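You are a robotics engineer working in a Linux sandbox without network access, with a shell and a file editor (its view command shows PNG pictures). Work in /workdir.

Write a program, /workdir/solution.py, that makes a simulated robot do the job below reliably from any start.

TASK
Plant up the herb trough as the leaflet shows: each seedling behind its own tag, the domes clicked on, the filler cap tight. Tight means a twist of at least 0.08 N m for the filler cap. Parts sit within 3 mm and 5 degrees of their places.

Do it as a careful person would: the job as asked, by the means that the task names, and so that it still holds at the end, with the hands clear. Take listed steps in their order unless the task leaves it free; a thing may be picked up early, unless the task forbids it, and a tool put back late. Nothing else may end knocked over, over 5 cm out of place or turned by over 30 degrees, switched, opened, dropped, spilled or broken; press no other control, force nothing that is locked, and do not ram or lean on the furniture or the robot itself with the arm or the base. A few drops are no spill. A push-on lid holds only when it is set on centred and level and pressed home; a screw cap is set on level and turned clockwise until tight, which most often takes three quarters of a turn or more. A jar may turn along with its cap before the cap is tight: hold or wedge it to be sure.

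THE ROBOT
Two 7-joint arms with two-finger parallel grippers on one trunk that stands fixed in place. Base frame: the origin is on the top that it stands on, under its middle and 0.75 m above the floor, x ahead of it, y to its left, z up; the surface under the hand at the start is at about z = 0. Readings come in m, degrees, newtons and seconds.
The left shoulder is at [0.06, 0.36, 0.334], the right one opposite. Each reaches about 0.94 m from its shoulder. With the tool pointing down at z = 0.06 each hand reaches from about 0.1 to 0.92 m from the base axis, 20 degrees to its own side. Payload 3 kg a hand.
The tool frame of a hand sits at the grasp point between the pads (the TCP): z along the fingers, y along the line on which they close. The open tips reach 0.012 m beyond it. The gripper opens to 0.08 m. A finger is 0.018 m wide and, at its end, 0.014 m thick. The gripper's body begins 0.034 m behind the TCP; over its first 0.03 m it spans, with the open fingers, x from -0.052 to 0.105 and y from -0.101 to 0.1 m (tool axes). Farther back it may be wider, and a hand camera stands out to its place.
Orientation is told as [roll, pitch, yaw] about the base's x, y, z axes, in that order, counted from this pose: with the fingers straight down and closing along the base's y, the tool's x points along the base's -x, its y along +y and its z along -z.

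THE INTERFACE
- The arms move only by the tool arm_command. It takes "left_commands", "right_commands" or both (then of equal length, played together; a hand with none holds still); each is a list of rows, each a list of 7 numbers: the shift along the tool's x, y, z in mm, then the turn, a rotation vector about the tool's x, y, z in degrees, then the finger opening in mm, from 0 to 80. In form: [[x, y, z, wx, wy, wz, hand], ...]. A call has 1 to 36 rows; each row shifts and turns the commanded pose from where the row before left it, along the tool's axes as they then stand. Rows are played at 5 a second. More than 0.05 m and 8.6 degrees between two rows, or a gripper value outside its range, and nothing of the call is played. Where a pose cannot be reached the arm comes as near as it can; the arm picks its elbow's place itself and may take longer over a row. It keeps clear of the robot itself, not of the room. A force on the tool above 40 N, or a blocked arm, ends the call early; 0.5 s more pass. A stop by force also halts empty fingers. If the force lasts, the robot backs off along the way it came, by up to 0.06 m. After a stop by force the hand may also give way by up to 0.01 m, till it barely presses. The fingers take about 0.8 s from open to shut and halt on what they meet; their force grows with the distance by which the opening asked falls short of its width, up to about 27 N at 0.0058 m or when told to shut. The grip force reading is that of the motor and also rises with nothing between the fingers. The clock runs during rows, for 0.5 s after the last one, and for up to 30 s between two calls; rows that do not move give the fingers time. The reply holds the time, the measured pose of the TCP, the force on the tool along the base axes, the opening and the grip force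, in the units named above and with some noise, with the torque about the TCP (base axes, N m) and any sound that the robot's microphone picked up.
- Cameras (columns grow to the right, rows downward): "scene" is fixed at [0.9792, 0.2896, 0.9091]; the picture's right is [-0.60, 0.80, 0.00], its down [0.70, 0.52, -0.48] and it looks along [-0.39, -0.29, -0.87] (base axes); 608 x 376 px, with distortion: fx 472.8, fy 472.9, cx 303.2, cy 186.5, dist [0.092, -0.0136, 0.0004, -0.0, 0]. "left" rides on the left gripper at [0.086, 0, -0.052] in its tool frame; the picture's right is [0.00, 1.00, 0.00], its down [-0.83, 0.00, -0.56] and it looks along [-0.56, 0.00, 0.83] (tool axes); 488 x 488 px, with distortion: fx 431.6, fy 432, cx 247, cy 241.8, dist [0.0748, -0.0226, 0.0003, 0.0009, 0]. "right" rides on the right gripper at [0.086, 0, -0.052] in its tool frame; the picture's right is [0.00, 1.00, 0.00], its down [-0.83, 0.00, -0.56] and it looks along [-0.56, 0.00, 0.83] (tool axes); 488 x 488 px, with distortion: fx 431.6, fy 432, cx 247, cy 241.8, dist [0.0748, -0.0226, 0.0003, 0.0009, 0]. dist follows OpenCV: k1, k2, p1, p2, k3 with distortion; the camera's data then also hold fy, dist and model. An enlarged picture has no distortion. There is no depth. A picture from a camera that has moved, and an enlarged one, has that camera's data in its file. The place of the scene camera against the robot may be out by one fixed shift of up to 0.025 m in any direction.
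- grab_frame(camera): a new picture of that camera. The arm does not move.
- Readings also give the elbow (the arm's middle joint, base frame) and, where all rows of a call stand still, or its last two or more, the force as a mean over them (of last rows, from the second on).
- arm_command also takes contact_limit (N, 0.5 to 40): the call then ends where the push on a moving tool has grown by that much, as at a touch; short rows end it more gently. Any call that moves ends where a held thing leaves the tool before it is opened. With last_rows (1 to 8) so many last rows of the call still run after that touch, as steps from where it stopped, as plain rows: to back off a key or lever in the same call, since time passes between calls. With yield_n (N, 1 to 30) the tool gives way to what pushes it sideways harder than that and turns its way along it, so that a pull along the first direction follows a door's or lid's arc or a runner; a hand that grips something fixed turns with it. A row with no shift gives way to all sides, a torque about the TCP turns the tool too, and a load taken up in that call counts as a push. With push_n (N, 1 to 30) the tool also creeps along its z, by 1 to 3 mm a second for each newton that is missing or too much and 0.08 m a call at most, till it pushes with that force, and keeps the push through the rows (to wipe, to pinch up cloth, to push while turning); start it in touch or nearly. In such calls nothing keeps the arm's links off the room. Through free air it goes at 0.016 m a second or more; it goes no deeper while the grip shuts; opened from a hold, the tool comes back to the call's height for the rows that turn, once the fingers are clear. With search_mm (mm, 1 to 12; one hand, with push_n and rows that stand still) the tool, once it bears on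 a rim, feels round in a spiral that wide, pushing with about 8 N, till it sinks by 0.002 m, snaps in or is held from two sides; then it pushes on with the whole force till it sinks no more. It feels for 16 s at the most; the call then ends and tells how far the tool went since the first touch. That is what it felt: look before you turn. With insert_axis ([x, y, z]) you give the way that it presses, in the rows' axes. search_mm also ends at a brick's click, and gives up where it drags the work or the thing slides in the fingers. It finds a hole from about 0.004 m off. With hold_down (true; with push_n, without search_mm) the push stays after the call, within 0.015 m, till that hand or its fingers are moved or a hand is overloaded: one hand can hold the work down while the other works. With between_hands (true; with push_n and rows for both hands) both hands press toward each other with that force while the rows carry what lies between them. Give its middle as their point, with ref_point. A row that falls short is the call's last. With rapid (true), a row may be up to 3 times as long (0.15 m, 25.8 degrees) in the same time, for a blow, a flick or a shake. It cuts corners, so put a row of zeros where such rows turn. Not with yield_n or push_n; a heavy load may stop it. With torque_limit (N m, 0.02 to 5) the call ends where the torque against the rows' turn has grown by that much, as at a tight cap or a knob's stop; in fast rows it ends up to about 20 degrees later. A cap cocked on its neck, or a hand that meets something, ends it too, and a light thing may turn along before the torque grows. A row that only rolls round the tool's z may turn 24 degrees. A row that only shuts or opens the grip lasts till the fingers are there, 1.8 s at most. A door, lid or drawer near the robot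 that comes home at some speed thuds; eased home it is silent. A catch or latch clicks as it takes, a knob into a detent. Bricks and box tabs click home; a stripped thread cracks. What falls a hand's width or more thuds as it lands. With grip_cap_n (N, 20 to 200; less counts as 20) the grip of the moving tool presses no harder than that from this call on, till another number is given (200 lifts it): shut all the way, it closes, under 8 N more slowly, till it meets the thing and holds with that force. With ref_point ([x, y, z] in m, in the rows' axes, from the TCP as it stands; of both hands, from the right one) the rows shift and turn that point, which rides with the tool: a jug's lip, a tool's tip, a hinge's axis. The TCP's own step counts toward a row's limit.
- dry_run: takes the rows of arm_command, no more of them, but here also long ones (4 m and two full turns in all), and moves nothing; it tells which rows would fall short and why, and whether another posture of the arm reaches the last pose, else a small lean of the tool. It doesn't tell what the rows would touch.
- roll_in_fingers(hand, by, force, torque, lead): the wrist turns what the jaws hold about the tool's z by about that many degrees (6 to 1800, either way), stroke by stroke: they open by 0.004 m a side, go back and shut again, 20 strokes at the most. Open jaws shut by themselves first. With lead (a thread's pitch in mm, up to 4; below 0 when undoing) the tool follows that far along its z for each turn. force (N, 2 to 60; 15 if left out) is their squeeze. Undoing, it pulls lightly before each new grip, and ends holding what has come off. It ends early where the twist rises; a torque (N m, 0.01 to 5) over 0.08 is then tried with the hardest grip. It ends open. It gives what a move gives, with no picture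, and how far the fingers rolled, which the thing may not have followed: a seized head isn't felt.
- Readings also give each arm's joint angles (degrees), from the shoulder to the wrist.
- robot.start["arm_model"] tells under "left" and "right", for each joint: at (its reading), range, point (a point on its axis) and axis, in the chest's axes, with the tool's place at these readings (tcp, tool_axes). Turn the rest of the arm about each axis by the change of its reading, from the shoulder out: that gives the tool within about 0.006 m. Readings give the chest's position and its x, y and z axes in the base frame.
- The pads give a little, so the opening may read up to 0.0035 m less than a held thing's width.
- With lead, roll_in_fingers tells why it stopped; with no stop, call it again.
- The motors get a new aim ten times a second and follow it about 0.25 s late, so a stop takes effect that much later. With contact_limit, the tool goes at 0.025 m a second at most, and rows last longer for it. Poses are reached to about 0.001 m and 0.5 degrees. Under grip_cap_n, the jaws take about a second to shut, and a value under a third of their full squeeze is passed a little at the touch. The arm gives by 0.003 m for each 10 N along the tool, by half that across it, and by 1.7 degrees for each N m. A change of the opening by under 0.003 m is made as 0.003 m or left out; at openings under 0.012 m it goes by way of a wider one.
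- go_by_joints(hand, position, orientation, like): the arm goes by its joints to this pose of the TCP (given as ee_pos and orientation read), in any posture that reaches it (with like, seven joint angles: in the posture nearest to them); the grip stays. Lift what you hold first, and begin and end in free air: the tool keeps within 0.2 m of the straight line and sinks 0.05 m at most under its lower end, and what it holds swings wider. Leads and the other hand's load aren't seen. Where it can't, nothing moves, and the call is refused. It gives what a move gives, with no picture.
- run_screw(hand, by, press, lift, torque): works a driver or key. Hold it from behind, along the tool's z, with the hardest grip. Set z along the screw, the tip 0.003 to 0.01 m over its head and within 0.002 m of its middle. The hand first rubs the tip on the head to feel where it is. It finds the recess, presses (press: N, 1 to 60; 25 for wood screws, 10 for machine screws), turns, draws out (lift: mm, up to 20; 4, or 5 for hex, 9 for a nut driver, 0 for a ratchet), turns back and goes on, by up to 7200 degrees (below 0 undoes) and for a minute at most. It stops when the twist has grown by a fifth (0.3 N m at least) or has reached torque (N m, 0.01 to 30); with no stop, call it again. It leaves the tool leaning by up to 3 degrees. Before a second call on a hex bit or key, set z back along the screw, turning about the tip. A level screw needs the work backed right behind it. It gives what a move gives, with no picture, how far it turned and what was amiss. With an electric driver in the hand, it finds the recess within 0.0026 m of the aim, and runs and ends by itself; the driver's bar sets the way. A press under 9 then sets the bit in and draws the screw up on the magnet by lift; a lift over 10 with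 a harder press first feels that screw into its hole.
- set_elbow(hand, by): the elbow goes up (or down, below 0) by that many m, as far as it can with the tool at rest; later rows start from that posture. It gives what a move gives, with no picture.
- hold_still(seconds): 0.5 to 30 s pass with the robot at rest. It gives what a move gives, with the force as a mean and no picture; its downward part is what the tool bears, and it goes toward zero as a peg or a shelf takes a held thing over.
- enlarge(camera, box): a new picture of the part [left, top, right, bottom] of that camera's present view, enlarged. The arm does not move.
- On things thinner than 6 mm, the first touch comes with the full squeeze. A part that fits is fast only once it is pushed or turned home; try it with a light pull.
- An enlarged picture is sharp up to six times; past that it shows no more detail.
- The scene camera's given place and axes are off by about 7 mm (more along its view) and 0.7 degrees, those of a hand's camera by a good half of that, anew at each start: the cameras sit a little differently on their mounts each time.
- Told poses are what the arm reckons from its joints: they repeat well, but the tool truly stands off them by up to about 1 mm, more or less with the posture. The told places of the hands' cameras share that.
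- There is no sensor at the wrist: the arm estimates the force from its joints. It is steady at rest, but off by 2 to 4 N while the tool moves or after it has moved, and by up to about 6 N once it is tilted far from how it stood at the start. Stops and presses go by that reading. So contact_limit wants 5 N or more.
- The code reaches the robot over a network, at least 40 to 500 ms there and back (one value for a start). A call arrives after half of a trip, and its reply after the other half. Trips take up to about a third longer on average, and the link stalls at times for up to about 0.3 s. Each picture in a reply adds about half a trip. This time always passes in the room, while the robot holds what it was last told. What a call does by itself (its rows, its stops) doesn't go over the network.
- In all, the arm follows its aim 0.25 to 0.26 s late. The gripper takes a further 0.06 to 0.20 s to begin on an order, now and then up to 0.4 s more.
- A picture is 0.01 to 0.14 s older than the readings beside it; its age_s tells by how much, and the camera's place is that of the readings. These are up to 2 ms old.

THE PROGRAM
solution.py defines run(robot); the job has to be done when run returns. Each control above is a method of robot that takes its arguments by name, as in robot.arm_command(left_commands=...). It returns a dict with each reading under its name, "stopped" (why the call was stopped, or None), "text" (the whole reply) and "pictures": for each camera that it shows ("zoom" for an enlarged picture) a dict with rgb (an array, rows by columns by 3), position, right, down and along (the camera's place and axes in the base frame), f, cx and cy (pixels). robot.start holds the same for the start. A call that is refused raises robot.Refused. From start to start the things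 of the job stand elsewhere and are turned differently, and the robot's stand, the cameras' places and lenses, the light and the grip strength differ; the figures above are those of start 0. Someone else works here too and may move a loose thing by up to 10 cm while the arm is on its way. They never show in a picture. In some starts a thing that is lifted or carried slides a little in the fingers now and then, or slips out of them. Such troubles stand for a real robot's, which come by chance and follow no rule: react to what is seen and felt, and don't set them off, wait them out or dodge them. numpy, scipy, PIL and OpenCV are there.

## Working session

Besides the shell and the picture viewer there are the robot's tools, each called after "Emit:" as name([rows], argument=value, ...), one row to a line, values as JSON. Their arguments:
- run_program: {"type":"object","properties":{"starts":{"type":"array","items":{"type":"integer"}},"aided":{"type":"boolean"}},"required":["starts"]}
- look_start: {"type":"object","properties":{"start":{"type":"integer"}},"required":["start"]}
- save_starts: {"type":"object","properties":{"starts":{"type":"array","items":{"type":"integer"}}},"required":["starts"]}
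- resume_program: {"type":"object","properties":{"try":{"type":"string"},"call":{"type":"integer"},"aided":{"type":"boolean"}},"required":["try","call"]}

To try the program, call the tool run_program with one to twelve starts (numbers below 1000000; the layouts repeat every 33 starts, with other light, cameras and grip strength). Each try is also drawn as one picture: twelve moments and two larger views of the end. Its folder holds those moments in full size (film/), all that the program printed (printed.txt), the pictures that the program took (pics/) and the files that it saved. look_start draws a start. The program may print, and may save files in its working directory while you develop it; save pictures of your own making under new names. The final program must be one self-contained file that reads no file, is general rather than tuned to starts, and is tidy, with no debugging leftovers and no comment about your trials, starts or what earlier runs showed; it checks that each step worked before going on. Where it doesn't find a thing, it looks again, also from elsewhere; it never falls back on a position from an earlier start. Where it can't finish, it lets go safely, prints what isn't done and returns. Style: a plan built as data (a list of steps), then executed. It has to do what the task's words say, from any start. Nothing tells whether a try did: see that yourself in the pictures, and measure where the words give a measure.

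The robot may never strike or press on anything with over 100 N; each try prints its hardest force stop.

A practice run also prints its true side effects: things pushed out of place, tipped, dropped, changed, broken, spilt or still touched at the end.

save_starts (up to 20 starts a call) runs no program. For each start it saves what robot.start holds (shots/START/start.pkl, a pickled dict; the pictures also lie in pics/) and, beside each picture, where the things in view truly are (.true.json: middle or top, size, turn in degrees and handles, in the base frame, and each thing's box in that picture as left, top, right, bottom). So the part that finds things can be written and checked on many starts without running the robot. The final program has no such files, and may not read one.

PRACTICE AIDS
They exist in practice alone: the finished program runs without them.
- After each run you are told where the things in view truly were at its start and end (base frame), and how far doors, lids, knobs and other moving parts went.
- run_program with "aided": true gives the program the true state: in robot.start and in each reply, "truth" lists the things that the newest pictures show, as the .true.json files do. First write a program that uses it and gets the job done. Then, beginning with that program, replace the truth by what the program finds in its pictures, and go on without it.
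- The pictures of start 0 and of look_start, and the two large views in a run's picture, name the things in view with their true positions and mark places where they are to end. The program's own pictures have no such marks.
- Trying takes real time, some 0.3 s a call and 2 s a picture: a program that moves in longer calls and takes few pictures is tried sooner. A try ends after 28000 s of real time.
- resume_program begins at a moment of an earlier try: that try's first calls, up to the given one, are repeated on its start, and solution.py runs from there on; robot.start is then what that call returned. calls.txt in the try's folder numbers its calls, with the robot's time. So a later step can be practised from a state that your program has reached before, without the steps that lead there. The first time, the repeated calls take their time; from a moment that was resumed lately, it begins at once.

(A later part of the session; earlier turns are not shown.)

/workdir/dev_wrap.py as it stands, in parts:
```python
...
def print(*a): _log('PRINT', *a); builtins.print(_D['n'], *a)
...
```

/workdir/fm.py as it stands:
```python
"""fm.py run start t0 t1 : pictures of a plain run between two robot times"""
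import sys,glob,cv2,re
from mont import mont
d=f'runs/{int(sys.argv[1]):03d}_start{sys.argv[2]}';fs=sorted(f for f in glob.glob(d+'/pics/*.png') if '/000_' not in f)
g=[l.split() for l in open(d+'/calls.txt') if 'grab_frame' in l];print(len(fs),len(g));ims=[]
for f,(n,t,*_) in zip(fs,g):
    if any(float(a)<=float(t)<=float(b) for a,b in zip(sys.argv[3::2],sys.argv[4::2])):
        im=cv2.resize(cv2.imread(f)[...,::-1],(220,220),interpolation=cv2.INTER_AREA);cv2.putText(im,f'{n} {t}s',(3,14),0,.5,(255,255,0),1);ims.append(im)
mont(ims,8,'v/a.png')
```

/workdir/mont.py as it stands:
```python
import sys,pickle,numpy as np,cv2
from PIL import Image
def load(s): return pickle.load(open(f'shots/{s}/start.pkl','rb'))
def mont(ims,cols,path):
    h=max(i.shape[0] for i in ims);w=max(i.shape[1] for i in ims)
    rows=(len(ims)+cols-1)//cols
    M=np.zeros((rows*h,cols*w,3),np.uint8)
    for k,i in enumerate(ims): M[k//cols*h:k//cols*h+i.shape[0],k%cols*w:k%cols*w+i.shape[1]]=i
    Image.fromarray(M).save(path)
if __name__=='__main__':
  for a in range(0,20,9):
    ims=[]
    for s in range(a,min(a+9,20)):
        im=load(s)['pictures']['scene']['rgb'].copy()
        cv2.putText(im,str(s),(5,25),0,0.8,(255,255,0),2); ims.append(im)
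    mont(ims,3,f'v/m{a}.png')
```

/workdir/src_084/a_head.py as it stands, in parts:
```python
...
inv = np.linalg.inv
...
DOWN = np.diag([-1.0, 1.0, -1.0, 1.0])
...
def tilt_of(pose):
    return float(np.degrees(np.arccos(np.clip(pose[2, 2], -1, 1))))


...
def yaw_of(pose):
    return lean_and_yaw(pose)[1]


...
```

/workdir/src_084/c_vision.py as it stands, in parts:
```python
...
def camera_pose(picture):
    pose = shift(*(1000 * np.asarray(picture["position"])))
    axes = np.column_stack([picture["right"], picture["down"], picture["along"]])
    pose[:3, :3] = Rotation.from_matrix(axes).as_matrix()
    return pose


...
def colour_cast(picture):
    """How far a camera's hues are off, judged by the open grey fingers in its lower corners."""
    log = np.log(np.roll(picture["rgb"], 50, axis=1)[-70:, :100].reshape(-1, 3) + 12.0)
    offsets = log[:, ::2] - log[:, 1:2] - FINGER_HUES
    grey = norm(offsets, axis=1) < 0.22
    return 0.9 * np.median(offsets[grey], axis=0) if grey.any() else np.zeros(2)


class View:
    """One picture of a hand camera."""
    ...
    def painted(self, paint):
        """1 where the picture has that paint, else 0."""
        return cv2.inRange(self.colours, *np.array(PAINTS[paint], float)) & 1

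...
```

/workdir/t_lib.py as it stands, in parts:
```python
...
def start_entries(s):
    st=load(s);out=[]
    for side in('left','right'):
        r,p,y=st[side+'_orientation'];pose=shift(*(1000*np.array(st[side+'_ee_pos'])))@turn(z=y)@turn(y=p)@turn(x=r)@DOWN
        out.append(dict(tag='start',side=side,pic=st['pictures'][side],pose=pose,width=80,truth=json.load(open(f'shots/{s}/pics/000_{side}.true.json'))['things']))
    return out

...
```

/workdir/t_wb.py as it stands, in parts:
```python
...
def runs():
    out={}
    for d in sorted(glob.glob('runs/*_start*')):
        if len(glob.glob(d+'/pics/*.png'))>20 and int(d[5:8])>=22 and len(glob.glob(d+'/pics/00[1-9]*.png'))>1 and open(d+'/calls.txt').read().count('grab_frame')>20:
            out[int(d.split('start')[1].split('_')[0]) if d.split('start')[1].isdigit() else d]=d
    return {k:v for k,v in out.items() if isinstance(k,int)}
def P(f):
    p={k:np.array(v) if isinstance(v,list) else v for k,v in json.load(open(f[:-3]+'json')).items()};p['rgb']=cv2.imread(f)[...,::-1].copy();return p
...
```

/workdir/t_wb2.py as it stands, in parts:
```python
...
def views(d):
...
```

Emit:
run_program(starts=[480368,453191,418822,316525,702269,428280,983667,719118,276949,32077,385893])

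```text
start 480368: the program ran to its end; ended at 801 s after 386 calls; force stops 0; side effects: none; picture: runs/084_start480368/film.png
truly, at the start (base frame, m): herb trough middle [0.542, -0.095, 0.031], turned 104.0 degrees; pot deck middle [0.585, -0.526, 0.024], turned 9.0 degrees; wick pot middle [0.685, -0.226, 0.027], turned -44.0 degrees; basil seedling middle [0.553, 0.246, 0.036], turned 86.0 degrees; basil tag middle [0.638, 0.325, 0.025], turned 86.0 degrees; wick pot middle [0.569, -0.377, 0.032], turned 94.0 degrees; chive seedling middle [0.565, 0.348, 0.038], turned -177.0 degrees; chive tag middle [0.627, 0.156, 0.025], turned 86.0 degrees; wick pot middle [0.383, -0.36, 0.027], turned 100.0 degrees; red kale seedling middle [0.547, 0.161, 0.035], turned 86.0 degrees; red kale tag middle [0.632, 0.241, 0.025], turned 86.0 degrees; filler cap middle [0.564, -0.308, 0.013], turned 94.0 degrees; clear dome middle [0.452, 0.167, 0.047], turned 86.0 degrees; clear dome middle [0.458, 0.252, 0.047], turned 86.0 degrees; clear dome middle [0.463, 0.336, 0.047], turned 86.0 degrees; parts tray middle [0.543, 0.246, 0.012], turned 86.0 degrees
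truly, at the end (base frame, m): herb trough middle [0.543, -0.095, 0.031], turned 103.0 degrees; pot deck middle [0.544, -0.096, 0.067], turned 103.0 degrees; wick pot middle [0.557, -0.184, 0.048], turned 2.0 degrees; basil seedling middle [0.556, -0.185, 0.079], turned -40.0 degrees; basil tag middle [0.602, -0.174, 0.07], turned 103.0 degrees; wick pot middle [0.54, -0.117, 0.048], turned 118.0 degrees; chive seedling middle [0.54, -0.117, 0.081], turned -104.0 degrees; chive tag middle [0.585, -0.106, 0.07], turned 103.0 degrees; wick pot middle [0.524, -0.048, 0.048], turned 178.0 degrees; red kale seedling middle [0.524, -0.048, 0.078], turned -132.0 degrees; red kale tag middle [0.57, -0.038, 0.07], turned 103.0 degrees; filler cap middle [0.511, 0.008, 0.069], turned -58.0 degrees; clear dome middle [0.557, -0.184, 0.105], turned 61.0 degrees; clear dome middle [0.54, -0.117, 0.105], turned 100.0 degrees; clear dome middle [0.524, -0.048, 0.105], turned -11.0 degrees; folded shorts middle [0.525, 0.617, 0.024], turned 92.0 degrees
All done.

start 453191: the program ran to its end; ended at 932 s after 427 calls; force stops 0; side effects: none; picture: runs/084_start453191/film.png
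truly, at the start (base frame, m): herb trough middle [0.494, -0.006, 0.031], turned 97.0 degrees; pot deck middle [0.473, -0.361, 0.024], turned -83.0 degrees; wick pot middle [0.68, -0.277, 0.032], turned -96.0 degrees; basil seedling middle [0.498, 0.3, 0.036], turned 93.0 degrees; basil tag middle [0.574, 0.388, 0.025], turned 93.0 degrees; wick pot middle [0.567, -0.268, 0.032], turned 97.0 degrees; chive seedling middle [0.494, 0.384, 0.038], turned 93.0 degrees; chive tag middle [0.582, 0.218, 0.025], turned 93.0 degrees; wick pot middle [0.372, -0.133, 0.027], turned -108.0 degrees; red kale seedling middle [0.502, 0.215, 0.035], turned 93.0 degrees; red kale tag middle [0.578, 0.303, 0.025], turned 93.0 degrees; filler cap middle [0.558, -0.199, 0.013], turned 97.0 degrees; clear dome middle [0.407, 0.21, 0.047], turned 93.0 degrees; clear dome middle [0.403, 0.295, 0.047], turned 93.0 degrees; clear dome middle [0.4, 0.38, 0.047], turned 93.0 degrees; parts tray middle [0.488, 0.299, 0.012], turned 93.0 degrees
truly, at the end (base frame, m): herb trough middle [0.494, -0.006, 0.031], turned 97.0 degrees; pot deck middle [0.494, -0.005, 0.067], turned 97.0 degrees; wick pot middle [0.48, 0.044, 0.048], turned -75.0 degrees; basil seedling middle [0.496, -0.095, 0.079], turned 29.0 degrees; basil tag middle [0.543, -0.09, 0.07], turned 97.0 degrees; wick pot middle [0.488, -0.026, 0.048], turned 114.0 degrees; chive seedling middle [0.488, -0.026, 0.081], turned 159.0 degrees; chive tag middle [0.534, -0.021, 0.07], turned 98.0 degrees; wick pot middle [0.496, -0.096, 0.048], turned -67.0 degrees; red kale seedling middle [0.479, 0.044, 0.078], turned 161.0 degrees; red kale tag middle [0.526, 0.048, 0.07], turned 97.0 degrees; filler cap middle [0.473, 0.101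, 0.069], turned -123.0 degrees; clear dome middle [0.496, -0.096, 0.105], turned 135.0 degrees; clear dome middle [0.488, -0.026, 0.105], turned -25.0 degrees; clear dome middle [0.48, 0.044, 0.105], turned 19.0 degrees; folded shorts middle [0.435, 0.703, 0.024], turned 98.0 degrees
All done.

start 418822: the program ran to its end; ended at 916 s after 458 calls; force stops 0; side effects: none; picture: runs/084_start418822/film.png
truly, at the start (base frame, m): herb trough middle [0.522, -0.03, 0.031], turned 85.0 degrees; pot deck middle [0.458, -0.463, 0.024], turned 151.0 degrees; wick pot middle [0.618, -0.264, 0.032], turned -73.0 degrees; basil seedling middle [0.537, 0.271, 0.036], turned 88.0 degrees; basil tag middle [0.621, 0.353, 0.025], turned 88.0 degrees; wick pot middle [0.529, -0.306, 0.032], turned 90.0 degrees; chive seedling middle [0.553, 0.358, 0.038], turned -74.0 degrees; chive tag middle [0.614, 0.183, 0.025], turned 88.0 degrees; wick pot middle [0.452, -0.229, 0.032], turned 89.0 degrees; red kale seedling middle [0.553, 0.17, 0.035], turned -131.0 degrees; red kale tag middle [0.617, 0.268, 0.025], turned 88.0 degrees; filler cap middle [0.529, -0.237, 0.013], turned 90.0 degrees; clear dome middle [0.434, 0.188, 0.034], turned 135.0 degrees; clear dome middle [0.442, 0.275, 0.047], turned 88.0 degrees; clear dome middle [0.446, 0.36, 0.047], turned 88.0 degrees; parts tray middle [0.527, 0.272, 0.012], turned 88.0 degrees
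truly, at the end (base frame, m): herb trough middle [0.523, -0.03, 0.031], turned 85.0 degrees; pot deck middle [0.524, -0.031, 0.067], turned 85.0 degrees; wick pot middle [0.514, -0.049, 0.048], turned -67.0 degrees; basil seedling middle [0.507, -0.12, 0.079], turned 61.0 degrees; basil tag middle [0.554, -0.124, 0.07], turned 85.0 degrees; wick pot middle [0.52, 0.02, 0.048], turned 163.0 degrees; chive seedling middle [0.513, -0.049, 0.081], turned -9.0 degrees; chive tag middle [0.56, -0.054, 0.07], turned 85.0 degrees; wick pot middle [0.507, -0.119, 0.048], turned 116.0 degrees; red kale seedling middle [0.519, 0.02, 0.078], turned -144.0 degrees; red kale tag middle [0.567, 0.015, 0.07], turned 85.0 degrees; filler cap middle [0.526, 0.078, 0.069], turned -126.0 degrees; clear dome middle [0.52, 0.02, 0.105], turned -149.0 degrees; clear dome middle [0.507, -0.119, 0.105], turned 138.0 degrees; clear dome middle [0.514, -0.049, 0.105], turned 5.0 degrees; orange walking shorts middle [0.265, 0.644, 0.028], its own corners (two of the hem, then the upper outer ends) [[0.229, 0.668, 0.001], [0.235, 0.573, 0.001], [0.221, 0.561, 0.044], [0.201, 0.688, 0.011]], the middle of its top edge [0.255, 0.561, 0.051], 22% lying open
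basil seedling: the basil seedling is not where it was
All done.

start 316525: the program ran to its end; ended at 1034 s after 509 calls; force stops 0; side effects: none; picture: runs/084_start316525/film.png
truly, at the start (base frame, m): herb trough middle [0.525, -0.154, 0.031], turned 91.0 degrees; pot deck middle [0.409, -0.526, 0.025], turned -3.0 degrees; wick pot middle [0.638, -0.408, 0.032], turned 32.0 degrees; basil seedling middle [0.564, 0.151, 0.036], turned 91.0 degrees; basil tag middle [0.642, 0.238, 0.025], turned 91.0 degrees; wick pot middle [0.518, -0.436, 0.032], turned 84.0 degrees; chive seedling middle [0.55, 0.25, 0.038], turned 105.0 degrees; chive tag middle [0.646, 0.068, 0.025], turned 91.0 degrees; wick pot middle [0.433, -0.398, 0.032], turned -104.0 degrees; red kale seedling middle [0.566, 0.066, 0.035], turned 91.0 degrees; red kale tag middle [0.644, 0.153, 0.025], turned 91.0 degrees; filler cap middle [0.531, -0.36, 0.013], turned -117.0 degrees; clear dome middle [0.477, 0.051, 0.034], turned 166.0 degrees; clear dome middle [0.469, 0.149, 0.047], turned 91.0 degrees; clear dome middle [0.474, 0.25, 0.034], turned -9.0 degrees; parts tray middle [0.554, 0.151, 0.012], turned 91.0 degrees
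truly, at the end (base frame, m): herb trough middle [0.525, -0.154, 0.031], turned 91.0 degrees; pot deck middle [0.526, -0.154, 0.067], turned 91.0 degrees; wick pot middle [0.517, -0.175, 0.048], turned 46.0 degrees; basil seedling middle [0.517, -0.245, 0.079], turned 98.0 degrees; basil tag middle [0.565, -0.244, 0.07], turned 91.0 degrees; wick pot middle [0.516, -0.105, 0.048], turned 104.0 degrees; chive seedling middle [0.517, -0.175, 0.081], turned 161.0 degrees; chive tag middle [0.563, -0.174, 0.07], turned 91.0 degrees; wick pot middle [0.518, -0.245, 0.048], turned -43.0 degrees; red kale seedling middle [0.516, -0.105, 0.078], turned 145.0 degrees; red kale tag middle [0.562, -0.104, 0.07], turned 91.0 degrees; filler cap middle [0.516, -0.047, 0.069], turned 96.0 degrees; clear dome middle [0.517, -0.175, 0.105], turned 141.0 degrees; clear dome middle [0.518, -0.245, 0.105], turned 57.0 degrees; clear dome middle [0.516, -0.105, 0.105], turned 172.0 degrees; orange walking shorts middle [0.293, 0.542, 0.028], its own corners (two of the hem, then the upper outer ends) [[0.258, 0.567, 0.001], [0.26, 0.472, 0.001], [0.245, 0.46, 0.044], [0.23, 0.588, 0.011]], the middle of its top edge [0.279, 0.459, 0.051], 22% lying open
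All done.

start 702269: the program ran to its end; ended at 923 s after 448 calls; force stops 0; side effects: none; picture: runs/084_start702269/film.png
truly, at the start (base frame, m): herb trough middle [0.541, -0.044, 0.031], turned 98.0 degrees; pot deck middle [0.585, -0.413, 0.025], turned -177.0 degrees; wick pot middle [0.487, -0.254, 0.032], turned 41.0 degrees; basil seedling middle [0.534, 0.279, 0.036], turned 91.0 degrees; basil tag middle [0.613, 0.365, 0.025], turned 91.0 degrees; wick pot middle [0.58, -0.308, 0.032], turned 93.0 degrees; chive seedling middle [0.533, 0.364, 0.038], turned 91.0 degrees; chive tag middle [0.615, 0.195, 0.025], turned 91.0 degrees; wick pot middle [0.487, -0.539, 0.027], turned 109.0 degrees; red kale seedling middle [0.535, 0.194, 0.035], turned 91.0 degrees; red kale tag middle [0.614, 0.28, 0.025], turned 91.0 degrees; filler cap middle [0.576, -0.239, 0.013], turned 93.0 degrees; clear dome middle [0.44, 0.192, 0.047], turned 91.0 degrees; clear dome middle [0.422, 0.273, 0.034], turned 180.0 degrees; clear dome middle [0.438, 0.362, 0.047], turned 91.0 degrees; herb trough leaflet middle [0.259, -0.087, 0.133], turned 98.0 degrees
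truly, at the end (base frame, m): herb trough middle [0.541, -0.044, 0.031], turned 98.0 degrees; pot deck middle [0.542, -0.043, 0.067], turned 99.0 degrees; wick pot middle [0.547, -0.133, 0.048], turned 88.0 degrees; basil seedling middle [0.547, -0.133, 0.079], turned 30.0 degrees; basil tag middle [0.593, -0.126, 0.07], turned 99.0 degrees; wick pot middle [0.536, -0.065, 0.048], turned 111.0 degrees; chive seedling middle [0.536, -0.064, 0.081], turned 144.0 degrees; chive tag middle [0.582, -0.057, 0.07], turned 99.0 degrees; wick pot middle [0.526, 0.004, 0.048], turned 165.0 degrees; red kale seedling middle [0.526, 0.004, 0.078], turned 46.0 degrees; red kale tag middle [0.572, 0.011, 0.07], turned 99.0 degrees; filler cap middle [0.518, 0.062, 0.069], turned -121.0 degrees; clear dome middle [0.547, -0.133, 0.105], turned 126.0 degrees; clear dome middle [0.526, 0.004, 0.105], turned 128.0 degrees; clear dome middle [0.536, -0.065, 0.105], turned -9.0 degrees; orange walking shorts middle [0.248, 0.619, 0.028], its own corners (two of the hem, then the upper outer ends) [[0.209, 0.64, 0.001], [0.222, 0.546, 0.001], [0.209, 0.533, 0.044], [0.18, 0.658, 0.011]], the middle of its top edge [0.243, 0.535, 0.051], 22% lying open
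All done.

start 428280: the program ran to its end; ended at 939 s after 398 calls; force stops 0; side effects: none; picture: runs/084_start428280/film.png
truly, at the start (base frame, m): herb trough middle [0.51, -0.076, 0.031], turned 84.0 degrees; pot deck middle [0.559, -0.531, 0.023], turned 174.0 degrees; wick pot middle [0.672, -0.204, 0.027], turned 4.0 degrees; basil seedling middle [0.597, 0.227, 0.036], turned 81.0 degrees; basil tag middle [0.689, 0.299, 0.025], turned 81.0 degrees; wick pot middle [0.519, -0.362, 0.032], turned 86.0 degrees; chive seedling middle [0.61, 0.311, 0.038], turned 81.0 degrees; chive tag middle [0.664, 0.131, 0.025], turned 81.0 degrees; wick pot middle [0.407, -0.324, 0.032], turned -120.0 degrees; red kale seedling middle [0.567, 0.133, 0.035], turned 48.0 degrees; red kale tag middle [0.676, 0.215, 0.025], turned 81.0 degrees; filler cap middle [0.523, -0.293, 0.013], turned 86.0 degrees; clear dome middle [0.491, 0.157, 0.047], turned 81.0 degrees; clear dome middle [0.503, 0.241, 0.047], turned 81.0 degrees; clear dome middle [0.516, 0.325, 0.047], turned 81.0 degrees; parts tray middle [0.587, 0.229, 0.012], turned 81.0 degrees
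truly, at the end (base frame, m): herb trough middle [0.51, -0.076, 0.031], turned 84.0 degrees; pot deck middle [0.509, -0.076, 0.067], turned 84.0 degrees; wick pot middle [0.491, -0.164, 0.048], turned -77.0 degrees; basil seedling middle [0.491, -0.164, 0.079], turned 73.0 degrees; basil tag middle [0.538, -0.169, 0.07], turned 84.0 degrees; wick pot middle [0.506, -0.025, 0.048], turned 99.0 degrees; chive seedling middle [0.498, -0.095, 0.081], turned 150.0 degrees; chive tag middle [0.545, -0.1, 0.07], turned 84.0 degrees; wick pot middle [0.498, -0.095, 0.048], turned -54.0 degrees; red kale seedling middle [0.507, -0.025, 0.078], turned 25.0 degrees; red kale tag middle [0.553, -0.031, 0.07], turned 84.0 degrees; filler cap middle [0.513, 0.032, 0.069], turned -74.0 degrees; clear dome middle [0.491, -0.164, 0.105], turned 45.0 degrees; clear dome middle [0.498, -0.095, 0.105], turned 69.0 degrees; clear dome middle [0.506, -0.025, 0.105], turned 75.0 degrees; orange walking shorts middle [0.336, 0.619, 0.028], its own corners (two of the hem, then the upper outer ends) [[0.302, 0.646, 0.001], [0.3, 0.552, 0.001], [0.285, 0.54, 0.044], [0.276, 0.668, 0.011]], the middle of its top edge [0.319, 0.538, 0.051], 22% lying open
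All done.

start 983667: the program ran to its end; ended at 900 s after 424 calls; force stops 0; side effects: none; picture: runs/084_start983667/film.png
truly, at the start (base frame, m): herb trough middle [0.456, -0.047, 0.031], turned 84.0 degrees; pot deck middle [0.484, -0.424, 0.025], turned -177.0 degrees; wick pot middle [0.574, -0.236, 0.032], turned 152.0 degrees; basil seedling middle [0.523, 0.258, 0.036], turned 82.0 degrees; basil tag middle [0.615, 0.331, 0.025], turned 82.0 degrees; wick pot middle [0.478, -0.318, 0.032], turned 93.0 degrees; chive seedling middle [0.536, 0.342, 0.038], turned 82.0 degrees; chive tag middle [0.59, 0.162, 0.025], turned 82.0 degrees; wick pot middle [0.384, -0.311, 0.032], turned -94.0 degrees; red kale seedling middle [0.511, 0.174, 0.035], turned 82.0 degrees; red kale tag middle [0.602, 0.247, 0.025], turned 82.0 degrees; filler cap middle [0.459, -0.249, 0.013], turned 128.0 degrees; clear dome middle [0.417, 0.188, 0.047], turned 82.0 degrees; clear dome middle [0.429, 0.272, 0.047], turned 82.0 degrees; clear dome middle [0.442, 0.356, 0.047], turned 82.0 degrees; parts tray middle [0.513, 0.26, 0.012], turned 82.0 degrees
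truly, at the end (base frame, m): herb trough middle [0.457, -0.049, 0.031], turned 84.0 degrees; pot deck middle [0.457, -0.048, 0.067], turned 84.0 degrees; wick pot middle [0.439, -0.137, 0.048], turned -155.0 degrees; basil seedling middle [0.44, -0.137, 0.079], turned 20.0 degrees; basil tag middle [0.486, -0.142, 0.07], turned 85.0 degrees; wick pot middle [0.446, -0.067, 0.048], turned 146.0 degrees; chive seedling middle [0.447, -0.067, 0.081], turned 3.0 degrees; chive tag middle [0.492, -0.073, 0.07], turned 84.0 degrees; wick pot middle [0.453, 0.002, 0.048], turned -25.0 degrees; red kale seedling middle [0.453, 0.002, 0.078], turned 162.0 degrees; red kale tag middle [0.499, -0.003, 0.07], turned 84.0 degrees; filler cap middle [0.46, 0.06, 0.069], turned -29.0 degrees; clear dome middle [0.439, -0.137, 0.105], turned 125.0 degrees; clear dome middle [0.446, -0.067, 0.105], turned -48.0 degrees; clear dome middle [0.453, 0.002, 0.105], turned -4.0 degrees; folded shorts middle [0.519, 0.672, 0.024], turned 89.0 degrees
chive seedling: the chive seedling is not where it was
All done.

start 719118: the program ran to its end; ended at 930 s after 430 calls; force stops 0; side effects: none; picture: runs/084_start719118/film.png
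truly, at the start (base frame, m): herb trough middle [0.544, -0.108, 0.031], turned 92.0 degrees; pot deck middle [0.523, -0.491, 0.025], turned 175.0 degrees; wick pot middle [0.677, -0.159, 0.027], turned -22.0 degrees; basil seedling middle [0.563, 0.217, 0.036], turned 103.0 degrees; basil tag middle [0.623, 0.317, 0.025], turned 103.0 degrees; wick pot middle [0.533, -0.385, 0.032], turned 85.0 degrees; chive seedling middle [0.553, 0.321, 0.038], turned 151.0 degrees; chive tag middle [0.66, 0.151, 0.025], turned 103.0 degrees; wick pot middle [0.443, -0.377, 0.032], turned 85.0 degrees; red kale seedling middle [0.582, 0.134, 0.035], turned 103.0 degrees; red kale tag middle [0.641, 0.234, 0.025], turned 103.0 degrees; filler cap middle [0.539, -0.317, 0.013], turned 85.0 degrees; clear dome middle [0.489, 0.113, 0.047], turned 103.0 degrees; clear dome middle [0.471, 0.196, 0.047], turned 103.0 degrees; clear dome middle [0.45, 0.28, 0.034], turned -108.0 degrees; parts tray middle [0.554, 0.215, 0.012], turned 103.0 degrees
truly, at the end (base frame, m): herb trough middle [0.544, -0.108, 0.031], turned 92.0 degrees; pot deck middle [0.544, -0.109, 0.067], turned 91.0 degrees; wick pot middle [0.538, -0.2, 0.048], turned 11.0 degrees; basil seedling middle [0.537, -0.199, 0.079], turned 115.0 degrees; basil tag middle [0.585, -0.199, 0.07], turned 92.0 degrees; wick pot middle [0.536, -0.129, 0.048], turned 113.0 degrees; chive seedling middle [0.535, -0.129, 0.081], turned 78.0 degrees; chive tag middle [0.583, -0.129, 0.07], turned 93.0 degrees; wick pot middle [0.535, -0.06, 0.048], turned 165.0 degrees; red kale seedling middle [0.535, -0.06, 0.078], turned 160.0 degrees; red kale tag middle [0.581, -0.059, 0.07], turned 93.0 degrees; filler cap middle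 [0.533, -0.002, 0.069], turned -74.0 degrees; clear dome middle [0.538, -0.2, 0.105], turned 78.0 degrees; clear dome middle [0.536, -0.129, 0.105], turned 78.0 degrees; clear dome middle [0.535, -0.06, 0.105], turned -180.0 degrees; orange walking shorts middle [0.271, 0.568, 0.028], its own corners (two of the hem, then the upper outer ends) [[0.234, 0.591, 0.001], [0.242, 0.497, 0.001], [0.228, 0.484, 0.044], [0.206, 0.611, 0.011]], the middle of its top edge [0.262, 0.485, 0.051], 22% lying open
All done.

start 276949: the program ran to its end; ended at 1096 s after 465 calls; force stops 0; side effects: none; picture: runs/084_start276949/film.png
truly, at the start (base frame, m): herb trough middle [0.552, -0.233, 0.031], turned 99.0 degrees; pot deck middle [0.54, -0.651, 0.025], turned -179.0 degrees; wick pot middle [0.666, -0.444, 0.032], turned 135.0 degrees; basil seedling middle [0.563, 0.082, 0.036], turned 88.0 degrees; basil tag middle [0.647, 0.164, 0.025], turned 88.0 degrees; wick pot middle [0.555, -0.509, 0.032], turned 88.0 degrees; chive seedling middle [0.567, 0.167, 0.038], turned 88.0 degrees; chive tag middle [0.639, -0.006, 0.025], turned 88.0 degrees; wick pot middle [0.438, -0.478, 0.032], turned 129.0 degrees; red kale seedling middle [0.559, -0.003, 0.035], turned 88.0 degrees; red kale tag middle [0.643, 0.079, 0.025], turned 88.0 degrees; filler cap middle [0.557, -0.44, 0.013], turned 88.0 degrees; clear dome middle [0.464, 0.001, 0.047], turned 88.0 degrees; clear dome middle [0.468, 0.086, 0.047], turned 88.0 degrees; clear dome middle [0.472, 0.171, 0.047], turned 88.0 degrees; herb trough leaflet middle [0.259, -0.262, 0.133], turned 87.0 degrees
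truly, at the end (base frame, m): herb trough middle [0.552, -0.233, 0.031], turned 99.0 degrees; pot deck middle [0.552, -0.234, 0.067], turned 99.0 degrees; wick pot middle [0.558, -0.324, 0.048], turned 133.0 degrees; basil seedling middle [0.556, -0.324, 0.079], turned 21.0 degrees; basil tag middle [0.604, -0.317, 0.07], turned 100.0 degrees; wick pot middle [0.535, -0.185, 0.048], turned 129.0 degrees; chive seedling middle [0.546, -0.255, 0.081], turned -12.0 degrees; chive tag middle [0.593, -0.248, 0.07], turned 99.0 degrees; wick pot middle [0.547, -0.255, 0.048], turned -154.0 degrees; red kale seedling middle [0.535, -0.186, 0.078], turned 23.0 degrees; red kale tag middle [0.581, -0.179, 0.07], turned 99.0 degrees; filler cap middle [0.526, -0.129, 0.069], turned -70.0 degrees; clear dome middle [0.558, -0.324, 0.105], turned 48.0 degrees; clear dome middle [0.547, -0.255, 0.105], turned 60.0 degrees; clear dome middle [0.535, -0.185, 0.105], turned 65.0 degrees; orange walking shorts middle [0.29, 0.445, 0.028], its own corners (two of the hem, then the upper outer ends) [[0.254, 0.47, 0.001], [0.259, 0.375, 0.001], [0.245, 0.363, 0.044], [0.226, 0.49, 0.011]], the middle of its top edge [0.279, 0.362, 0.051], 22% lying open
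red kale seedling: the red kale seedling has slipped out of the fingers
All done.

start 32077: the program ran to its end; ended at 1166 s after 574 calls; force stops 12, the hardest at 58 N; side effects: none; picture: runs/084_start32077/film.png
truly, at the start (base frame, m): herb trough middle [0.511, -0.012, 0.031], turned 94.0 degrees; pot deck middle [0.495, -0.426, 0.025], turned 17.0 degrees; wick pot middle [0.666, -0.018, 0.027], turned -61.0 degrees; basil seedling middle [0.539, 0.303, 0.036], turned 81.0 degrees; basil tag middle [0.631, 0.374, 0.025], turned 81.0 degrees; wick pot middle [0.535, -0.285, 0.032], turned 95.0 degrees; chive seedling middle [0.546, 0.395, 0.038], turned -113.0 degrees; chive tag middle [0.605, 0.206, 0.025], turned 81.0 degrees; wick pot middle [0.449, -0.278, 0.032], turned 68.0 degrees; red kale seedling middle [0.526, 0.219, 0.035], turned 81.0 degrees; red kale tag middle [0.618, 0.29, 0.025], turned 81.0 degrees; filler cap middle [0.529, -0.216, 0.013], turned 95.0 degrees; clear dome middle [0.432, 0.234, 0.047], turned 81.0 degrees; clear dome middle [0.445, 0.318, 0.047], turned 81.0 degrees; clear dome middle [0.459, 0.402, 0.047], turned 81.0 degrees; parts tray middle [0.529, 0.304, 0.012], turned 81.0 degrees
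truly, at the end (base frame, m): herb trough middle [0.512, -0.013, 0.031], turned 94.0 degrees; pot deck middle [0.511, -0.013, 0.067], turned 94.0 degrees; wick pot middle [0.508, -0.103, 0.048], turned -36.0 degrees; basil seedling middle [0.508, -0.103, 0.079], turned 82.0 degrees; basil tag middle [0.554, -0.1, 0.07], turned 94.0 degrees; wick pot middle [0.514, 0.36, 0.032], turned -166.0 degrees; chive seedling middle [0.504, -0.033, 0.081], turned -52.0 degrees; chive tag middle [0.55, -0.031, 0.07], turned 94.0 degrees; wick pot middle [0.504, -0.033, 0.048], turned 134.0 degrees; red kale seedling middle [0.513, 0.36, 0.062], turned 115.0 degrees; red kale tag middle [0.545, 0.04, 0.07], turned 94.0 degrees; filler cap middle [0.495, 0.094, 0.069], turned -52.0 degrees; clear dome middle [0.508, -0.103, 0.105], turned 99.0 degrees; clear dome middle [0.504, -0.033, 0.105], turned -21.0 degrees; clear dome middle [0.514, 0.36, 0.089], turned 89.0 degrees; orange walking shorts middle [0.259, 0.672, 0.028], its own corners (two of the hem, then the upper outer ends) [[0.222, 0.696, 0.001], [0.229, 0.602, 0.001], [0.215, 0.589, 0.044], [0.194, 0.716, 0.011]], the middle of its top edge [0.249, 0.589, 0.051], 22% lying open
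dome: the dome does not sit in its place
dome: the dome did not snap on
dome: the dome did not snap on
dome: the dome did not snap on
dome: the dome did not snap on
dome: stopped in row 2 (left hand): the force on the tool passed its limit at 50 N (the readings are from after the stop); the commanded pose is now the measured one
dome: stopped in row 2 (left hand): the force on the tool passed its limit at 48 N (the readings are from after the stop); the commanded pose is now the measured one
dome: stopped in row 2 (left hand): the force on the tool passed its limit at 58 N (the readings are from after the stop); the commanded pose is now the measured one
dome: stopped in row 2 (left hand): the force on the tool passed its limit at 49 N (the readings are from after the stop); the commanded pose is now the measured one
dome: stopped in row 2 (left hand): the force on the tool passed its limit at 58 N (the readings are from after the stop); the commanded pose is now the measured one
dome: stopped in row 2 (left hand): the force on the tool passed its limit at 48 N (the readings are from after the stop); the commanded pose is now the measured one
dome: stopped in row 2 (left hand): the force on the tool passed its limit at 55 N (the readings are from after the stop); the commanded pose is now the measured one
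Not done: dome

start 385893: the program ran to its end; ended at 807 s after 419 calls; force stops 0; side effects: none; picture: runs/084_start385893/film.png
truly, at the start (base frame, m): herb trough middle [0.513, -0.056, 0.031], turned 90.0 degrees; pot deck middle [0.468, -0.448, 0.025], turned 7.0 degrees; wick pot middle [0.671, -0.445, 0.032], turned -52.0 degrees; basil seedling middle [0.564, 0.257, 0.036], turned 88.0 degrees; basil tag middle [0.648, 0.339, 0.025], turned 88.0 degrees; wick pot middle [0.545, -0.343, 0.032], turned 93.0 degrees; chive seedling middle [0.568, 0.342, 0.038], turned 88.0 degrees; chive tag middle [0.641, 0.169, 0.025], turned 88.0 degrees; wick pot middle [0.445, -0.29, 0.032], turned -59.0 degrees; red kale seedling middle [0.559, 0.158, 0.035], turned 0.0 degrees; red kale tag middle [0.644, 0.254, 0.025], turned 88.0 degrees; filler cap middle [0.535, -0.269, 0.013], turned -92.0 degrees; clear dome middle [0.466, 0.176, 0.047], turned 88.0 degrees; clear dome middle [0.469, 0.261, 0.047], turned 88.0 degrees; clear dome middle [0.473, 0.346, 0.047], turned 88.0 degrees; parts tray middle [0.554, 0.257, 0.012], turned 88.0 degrees
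truly, at the end (base frame, m): herb trough middle [0.513, -0.056, 0.031], turned 90.0 degrees; pot deck middle [0.512, -0.057, 0.067], turned 90.0 degrees; wick pot middle [0.503, -0.007, 0.048], turned -37.0 degrees; basil seedling middle [0.502, -0.146, 0.079], turned 70.0 degrees; basil tag middle [0.55, -0.147, 0.07], turned 90.0 degrees; wick pot middle [0.504, -0.077, 0.048], turned 103.0 degrees; chive seedling middle [0.504, -0.076, 0.081], turned 141.0 degrees; chive tag middle [0.55, -0.077, 0.07], turned 90.0 degrees; wick pot middle [0.503, -0.147, 0.048], turned -25.0 degrees; red kale seedling middle [0.503, -0.006, 0.078], turned -36.0 degrees; red kale tag middle [0.551, -0.007, 0.07], turned 90.0 degrees; filler cap middle [0.505, 0.051, 0.069], turned 108.0 degrees; clear dome middle [0.503, -0.147, 0.105], turned 66.0 degrees; clear dome middle [0.504, -0.077, 0.105], turned 105.0 degrees; clear dome middle [0.503, -0.007, 0.105], turned 1.0 degrees; orange walking shorts middle [0.276, 0.617, 0.028], its own corners (two of the hem, then the upper outer ends) [[0.239, 0.64, 0.001], [0.247, 0.546, 0.001], [0.233, 0.533, 0.044], [0.211, 0.659, 0.011]], the middle of its top edge [0.267, 0.533, 0.051], 22% lying open
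pot: stopped in row 8 (right hand): the held thing left the tool; the commanded pose is now the measured one
All done.
```

```bash
cd /workdir; cat > t_pl.py <<'E'
from t_wb2 import *
import sys
def plain(run,s):
    d=f'runs/{int(run):03d}_start{s}';fs=sorted(f for f in glob.glob(d+'/pics/*.png') if '/000_' not in f)
    g=[l.split() for l in open(d+'/calls.txt') if 'grab_frame' in l]
    return {int(n):(float(t),f) for f,(n,t,*_) in zip(fs,g)}
MT={e['side']:inv(e['pose'])@camera_pose(e['pic']) for e in start_entries(0)}
if __name__=='__main__':
  for n,(t,f) in plain(*sys.argv[1:3]).items():
    if float(sys.argv[3])<t<float(sys.argv[4]):
        side='left' if 'left' in f else 'right';p=camera_pose(P(f))@inv(MT[side]);print(n,t,side,p[:3,3].round(),round(tilt_of(p@DOWN)),round(yaw_of(p@DOWN)))
E
python3 t_pl.py 84 32077 760 1000; python3 fm.py 84 32077 760 1000
```

```text
378 770.4 right [ 509. -104.  208.] 1 79
382 780.2 left [486. 311. 244.] 34 -6
384 787.2 left [371. 325. 324.] 14 -6
388 801.3 left [444. 318. 143.] 0 17
390 803.6 left [444. 318. 111.] 1 17
395 810.2 left [444. 318. 133.] 0 17
397 816.3 left [505. -32. 225.] 0 -87
399 817.7 left [503. -32. 204.] 0 -87
401 819.0 left [504. -32. 204.] 0 -87
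408 832.1 left [502. -32. 205.] 2 -86
411 843.8 right [535.  -5. 209.] 34 37
414 852.6 left [498. 406. 245.] 34 6
416 860.9 left [384. 394. 324.] 14 6
418 872.3 left [499. 406. 411.] 34 6
422 886.8 left [458. 401. 141.] 0 -18
424 889.2 left [457. 402. 114.] 0 -18
429 895.9 left [457. 402. 133.] 0 -18
431 901.2 left [497.  39. 227.] 0 -86
433 902.6 left [499.  38. 206.] 0 -86
440 915.7 left [497.  39. 205.] 1 -86
442 921.1 left [530.  13. 209.] 35 -37
446 933.4 right [544.  15. 252.] 34 38
449 944.2 left [532.  13. 245.] 34 -36
451 950.1 left [436.  83. 324.] 15 -36
453 962.7 left [529.  14. 409.] 34 -36
455 967.2 left [525.   3. 271.] 35 -51
457 972.9 left [456.  21. 242.] 0 23
459 980.2 left [521.  74. 243.] 0 -126
461 985.3 left [483.  55. 355.] 20 -51
177 177
```

View /workdir/v/a.png

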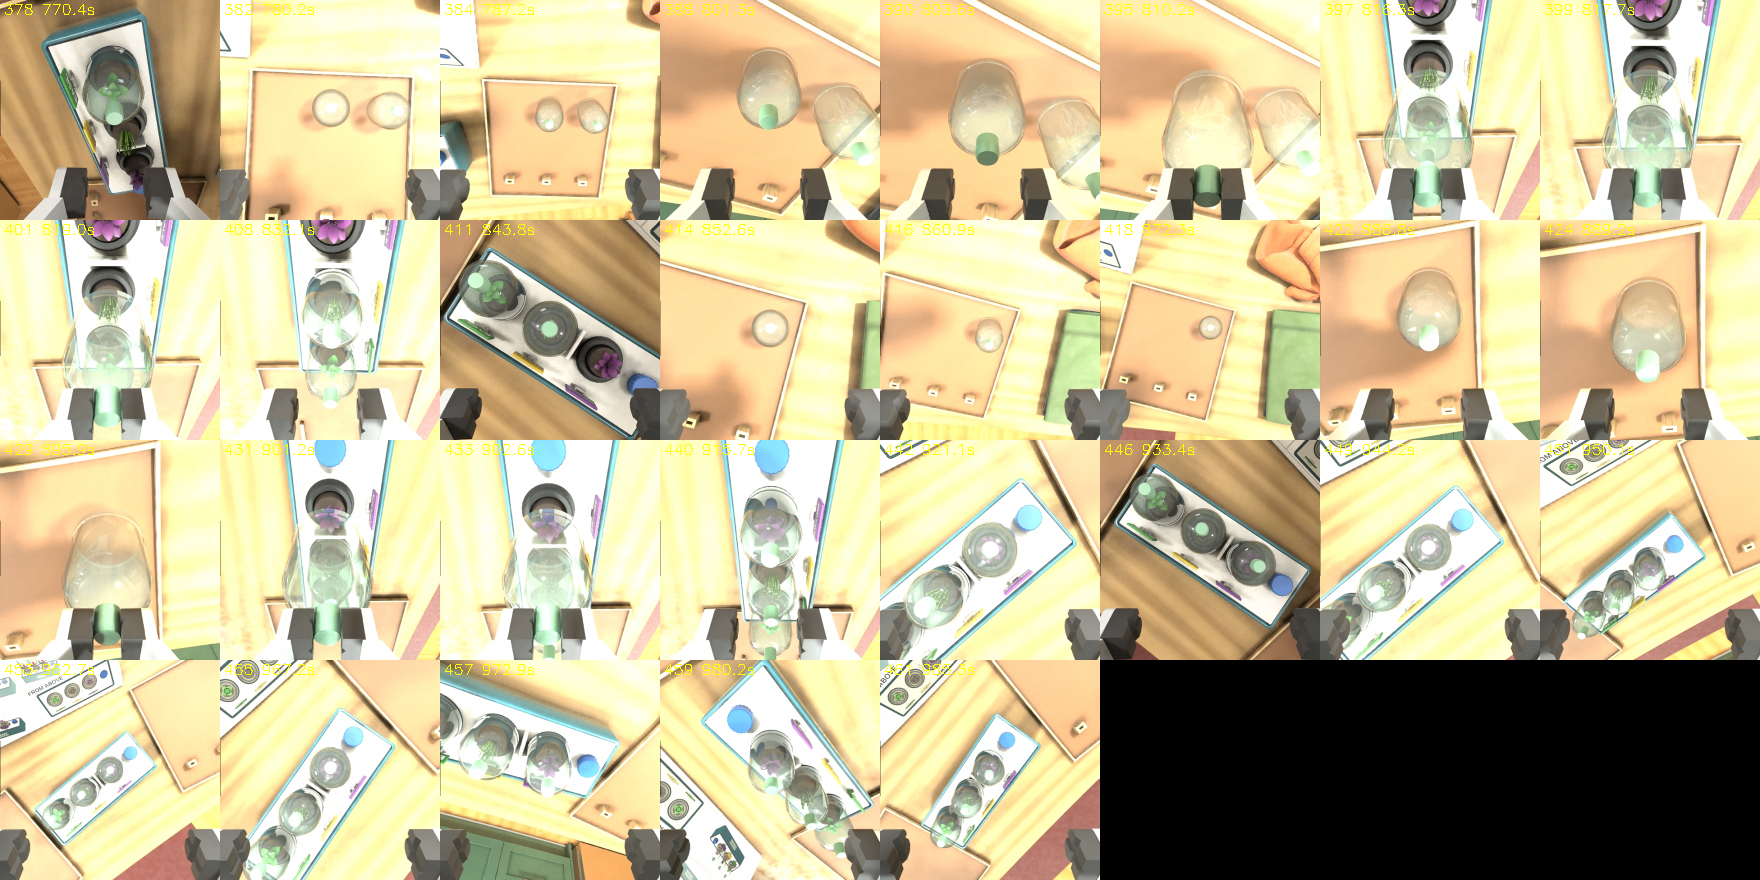

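```bash
cd /workdir && cat > t_ex.py <<'E'
from t_wb2 import *
def stats(rgb):
    g=rgb.astype(np.float32).mean(2);l=np.log(rgb+12.)
    noise=np.median(abs(g-cv2.medianBlur(g,3))[g<240]+0)/np.median(g);noise=np.mean(np.minimum(abs(g-cv2.GaussianBlur(g,(0,0),1))[-60:,:40],6))
    a,b=(np.percentile(np.hypot(*np.gradient(cv2.GaussianBlur(g,(0,0),s))),99.7) for s in(.5,2))
    return np.median(g),(rgb.max(2)>250).mean(),a/b,noise,*colour_cast({'rgb':rgb})
if __name__=='__main__':
  rows=[]
  for s,d in runs().items():
    seen=set()
    for p,_ in views(d):
        if p['side'] not in seen:
            seen.add(p['side']);z=cv2.imread(d+f"/pics/000_{p['side']}.png")[...,::-1]
            rows.append((s,p['side'],np.r_[stats(p['rgb']),stats(z)]))
  a=np.array([r[2] for r in rows]);print(np.percentile(a,[0,1,5,50,95,99,100],axis=0));print([round(np.corrcoef(a[:,i],a[:,i+6])[0,1],2) for i in range(6)])
  o=a[:,0].argsort()
  for i in [*o[:4],*o[-10:]]: print(*rows[i])
E
python3 t_ex.py; python3 - <<'E'
from t_pl import *
F=plain(84,32077);first=[f for t,f in F.values() if 'left' in f][0];cast=colour_cast(P(first));print(cast)
for n in(408,414,440,442):
    p=P(F[n][1]);v=View(p,np.eye(4),[],cast);l=v.log.mean(2);print(n,'headroom',np.log(267)-np.median(l),'mint px',v.painted('mint').sum())
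E
```

```text
[[111.67   0.     1.68   0.47  -0.08  -0.08  90.33   0.     1.64   0.4   -0.06  -0.11]
 [119.09   0.     1.76   0.51  -0.06  -0.07  97.09   0.     1.72   0.47  -0.04  -0.11]
 [124.88   0.     1.93   0.67  -0.05  -0.05 103.67   0.     1.8    0.61  -0.03  -0.09]
 [146.67   0.02   2.52   1.17  -0.01   0.   122.67   0.01   2.29   1.09   0.02  -0.03]
 [171.33   0.24   3.15   1.77   0.04   0.05 148.02   0.28   2.95   1.67   0.07   0.02]
 [183.     0.38   3.27   1.91   0.06   0.07 168.99   0.39   3.14   1.8    0.09   0.04]
 [233.67   0.74   3.37   1.96   0.1    0.08 216.67   0.61   3.27   1.88   0.12   0.07]]
[np.float64(0.59), np.float64(0.59), np.float64(0.84), np.float64(0.92), np.float64(0.91), np.float64(0.85)]
58 right [111.67   0.01   1.98   1.13   0.    -0.   105.33   0.     2.09   1.07   0.03  -0.03]
3 right [116.     0.     2.33   1.1    0.     0.02 124.     0.07   2.17   1.     0.04  -0.03]
85 right [118.     0.     2.67   1.16  -0.02   0.03 119.     0.     2.35   1.03   0.    -0.01]
180155 right [119.     0.     2.     0.6   -0.02   0.03  98.     0.     1.79   0.56   0.    -0.  ]
34949 left [178.     0.38   3.16   1.65   0.    -0.05 134.67   0.18   2.71   1.57   0.    -0.07]
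475872 left [179.     0.26   3.12   1.85   0.02   0.01 132.67   0.03   2.83   1.77   0.06  -0.05]
428280 right [181.     0.31   2.48   0.97  -0.03  -0.01 170.33   0.42   2.     0.61  -0.    -0.05]
108807 left [182.67   0.3    3.02   1.04  -0.02  -0.02 135.33   0.04   2.96   0.89   0.02  -0.07]
233130 right [182.67   0.32   2.54   1.28  -0.01   0.02 142.67   0.37   2.45   1.21   0.02  -0.03]
947499 right [183.     0.38   2.58   1.34  -0.03   0.03 188.33   0.47   2.18   1.37  -0.    -0.01]
85 left [183.     0.25   2.56   0.7   -0.04   0.03 144.     0.07   2.3    0.6   -0.02  -0.01]
583220 left [184.     0.4    3.15   1.25   0.01  -0.06 120.67   0.01   2.81   1.     0.04  -0.11]
966602 left [195.     0.48   3.22   1.29   0.02  -0.01 154.     0.2    2.9    0.97   0.05  -0.05]
32077 left [233.67   0.74   3.11   1.44  -0.04   0.   216.67   0.61   2.85   1.06  -0.    -0.04]
[-0.04  0.  ]
408 headroom 0.07813773081846254 mint px 0
414 headroom 0.1693051807696344 mint px 251
440 headroom 0.09134755061216371 mint px 0
442 headroom 0.10474905894346254 mint px 0
```

Emit:
save_starts(starts=[1000,1001,1002,1003,1004,1005,1006,1007,1008,1009,1010,1011,1012,1013,1014,1015,1016,1017,1018,1019])

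```text
shots/1000: start.pkl, pics/000_scene.true.json, pics/000_right.true.json, pics/000_left.true.json
shots/1001: start.pkl, pics/000_scene.true.json, pics/000_right.true.json, pics/000_left.true.json
shots/1002: start.pkl, pics/000_scene.true.json, pics/000_right.true.json, pics/000_left.true.json
shots/1003: start.pkl, pics/000_scene.true.json, pics/000_right.true.json, pics/000_left.true.json
shots/1004: start.pkl, pics/000_scene.true.json, pics/000_right.true.json, pics/000_left.true.json
shots/1005: start.pkl, pics/000_scene.true.json, pics/000_right.true.json, pics/000_left.true.json
shots/1006: start.pkl, pics/000_scene.true.json, pics/000_right.true.json, pics/000_left.true.json
shots/1007: start.pkl, pics/000_scene.true.json, pics/000_right.true.json, pics/000_left.true.json
shots/1008: start.pkl, pics/000_scene.true.json, pics/000_right.true.json, pics/000_left.true.json
shots/1009: start.pkl, pics/000_scene.true.json, pics/000_right.true.json, pics/000_left.true.json
shots/1010: start.pkl, pics/000_scene.true.json, pics/000_right.true.json, pics/000_left.true.json
shots/1011: start.pkl, pics/000_scene.true.json, pics/000_right.true.json, pics/000_left.true.json
shots/1012: start.pkl, pics/000_scene.true.json, pics/000_right.true.json, pics/000_left.true.json
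shots/1013: start.pkl, pics/000_scene.true.json, pics/000_right.true.json, pics/000_left.true.json
shots/1014: start.pkl, pics/000_scene.true.json, pics/000_right.true.json, pics/000_left.true.json
shots/1015: start.pkl, pics/000_scene.true.json, pics/000_right.true.json, pics/000_left.true.json
shots/1016: start.pkl, pics/000_scene.true.json, pics/000_right.true.json, pics/000_left.true.json
shots/1017: start.pkl, pics/000_scene.true.json, pics/000_right.true.json, pics/000_left.true.json
shots/1018: start.pkl, pics/000_scene.true.json, pics/000_right.true.json, pics/000_left.true.json
shots/1019: start.pkl, pics/000_scene.true.json, pics/000_right.true.json, pics/000_left.true.json
```

Emit:
save_starts(starts=[1020,1021,1022,1023,1024,1025,1026,1027,1028,1029,1030,1031,1032,1033,1034,1035,1036,1037,1038,1039])

```text
shots/1020: start.pkl, pics/000_scene.true.json, pics/000_right.true.json, pics/000_left.true.json
shots/1021: start.pkl, pics/000_scene.true.json, pics/000_right.true.json, pics/000_left.true.json
shots/1022: start.pkl, pics/000_scene.true.json, pics/000_right.true.json, pics/000_left.true.json
shots/1023: start.pkl, pics/000_scene.true.json, pics/000_right.true.json, pics/000_left.true.json
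shots/1024: start.pkl, pics/000_scene.true.json, pics/000_right.true.json, pics/000_left.true.json
shots/1025: start.pkl, pics/000_scene.true.json, pics/000_right.true.json, pics/000_left.true.json
shots/1026: start.pkl, pics/000_scene.true.json, pics/000_right.true.json, pics/000_left.true.json
shots/1027: start.pkl, pics/000_scene.true.json, pics/000_right.true.json, pics/000_left.true.json
shots/1028: start.pkl, pics/000_scene.true.json, pics/000_right.true.json, pics/000_left.true.json
shots/1029: start.pkl, pics/000_scene.true.json, pics/000_right.true.json, pics/000_left.true.json
shots/1030: start.pkl, pics/000_scene.true.json, pics/000_right.true.json, pics/000_left.true.json
shots/1031: start.pkl, pics/000_scene.true.json, pics/000_right.true.json, pics/000_left.true.json
shots/1032: start.pkl, pics/000_scene.true.json, pics/000_right.true.json, pics/000_left.true.json
shots/1033: start.pkl, pics/000_scene.true.json, pics/000_right.true.json, pics/000_left.true.json
shots/1034: start.pkl, pics/000_scene.true.json, pics/000_right.true.json, pics/000_left.true.json
shots/1035: start.pkl, pics/000_scene.true.json, pics/000_right.true.json, pics/000_left.true.json
shots/1036: start.pkl, pics/000_scene.true.json, pics/000_right.true.json, pics/000_left.true.json
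shots/1037: start.pkl, pics/000_scene.true.json, pics/000_right.true.json, pics/000_left.true.json
shots/1038: start.pkl, pics/000_scene.true.json, pics/000_right.true.json, pics/000_left.true.json
shots/1039: start.pkl, pics/000_scene.true.json, pics/000_right.true.json, pics/000_left.true.json
```

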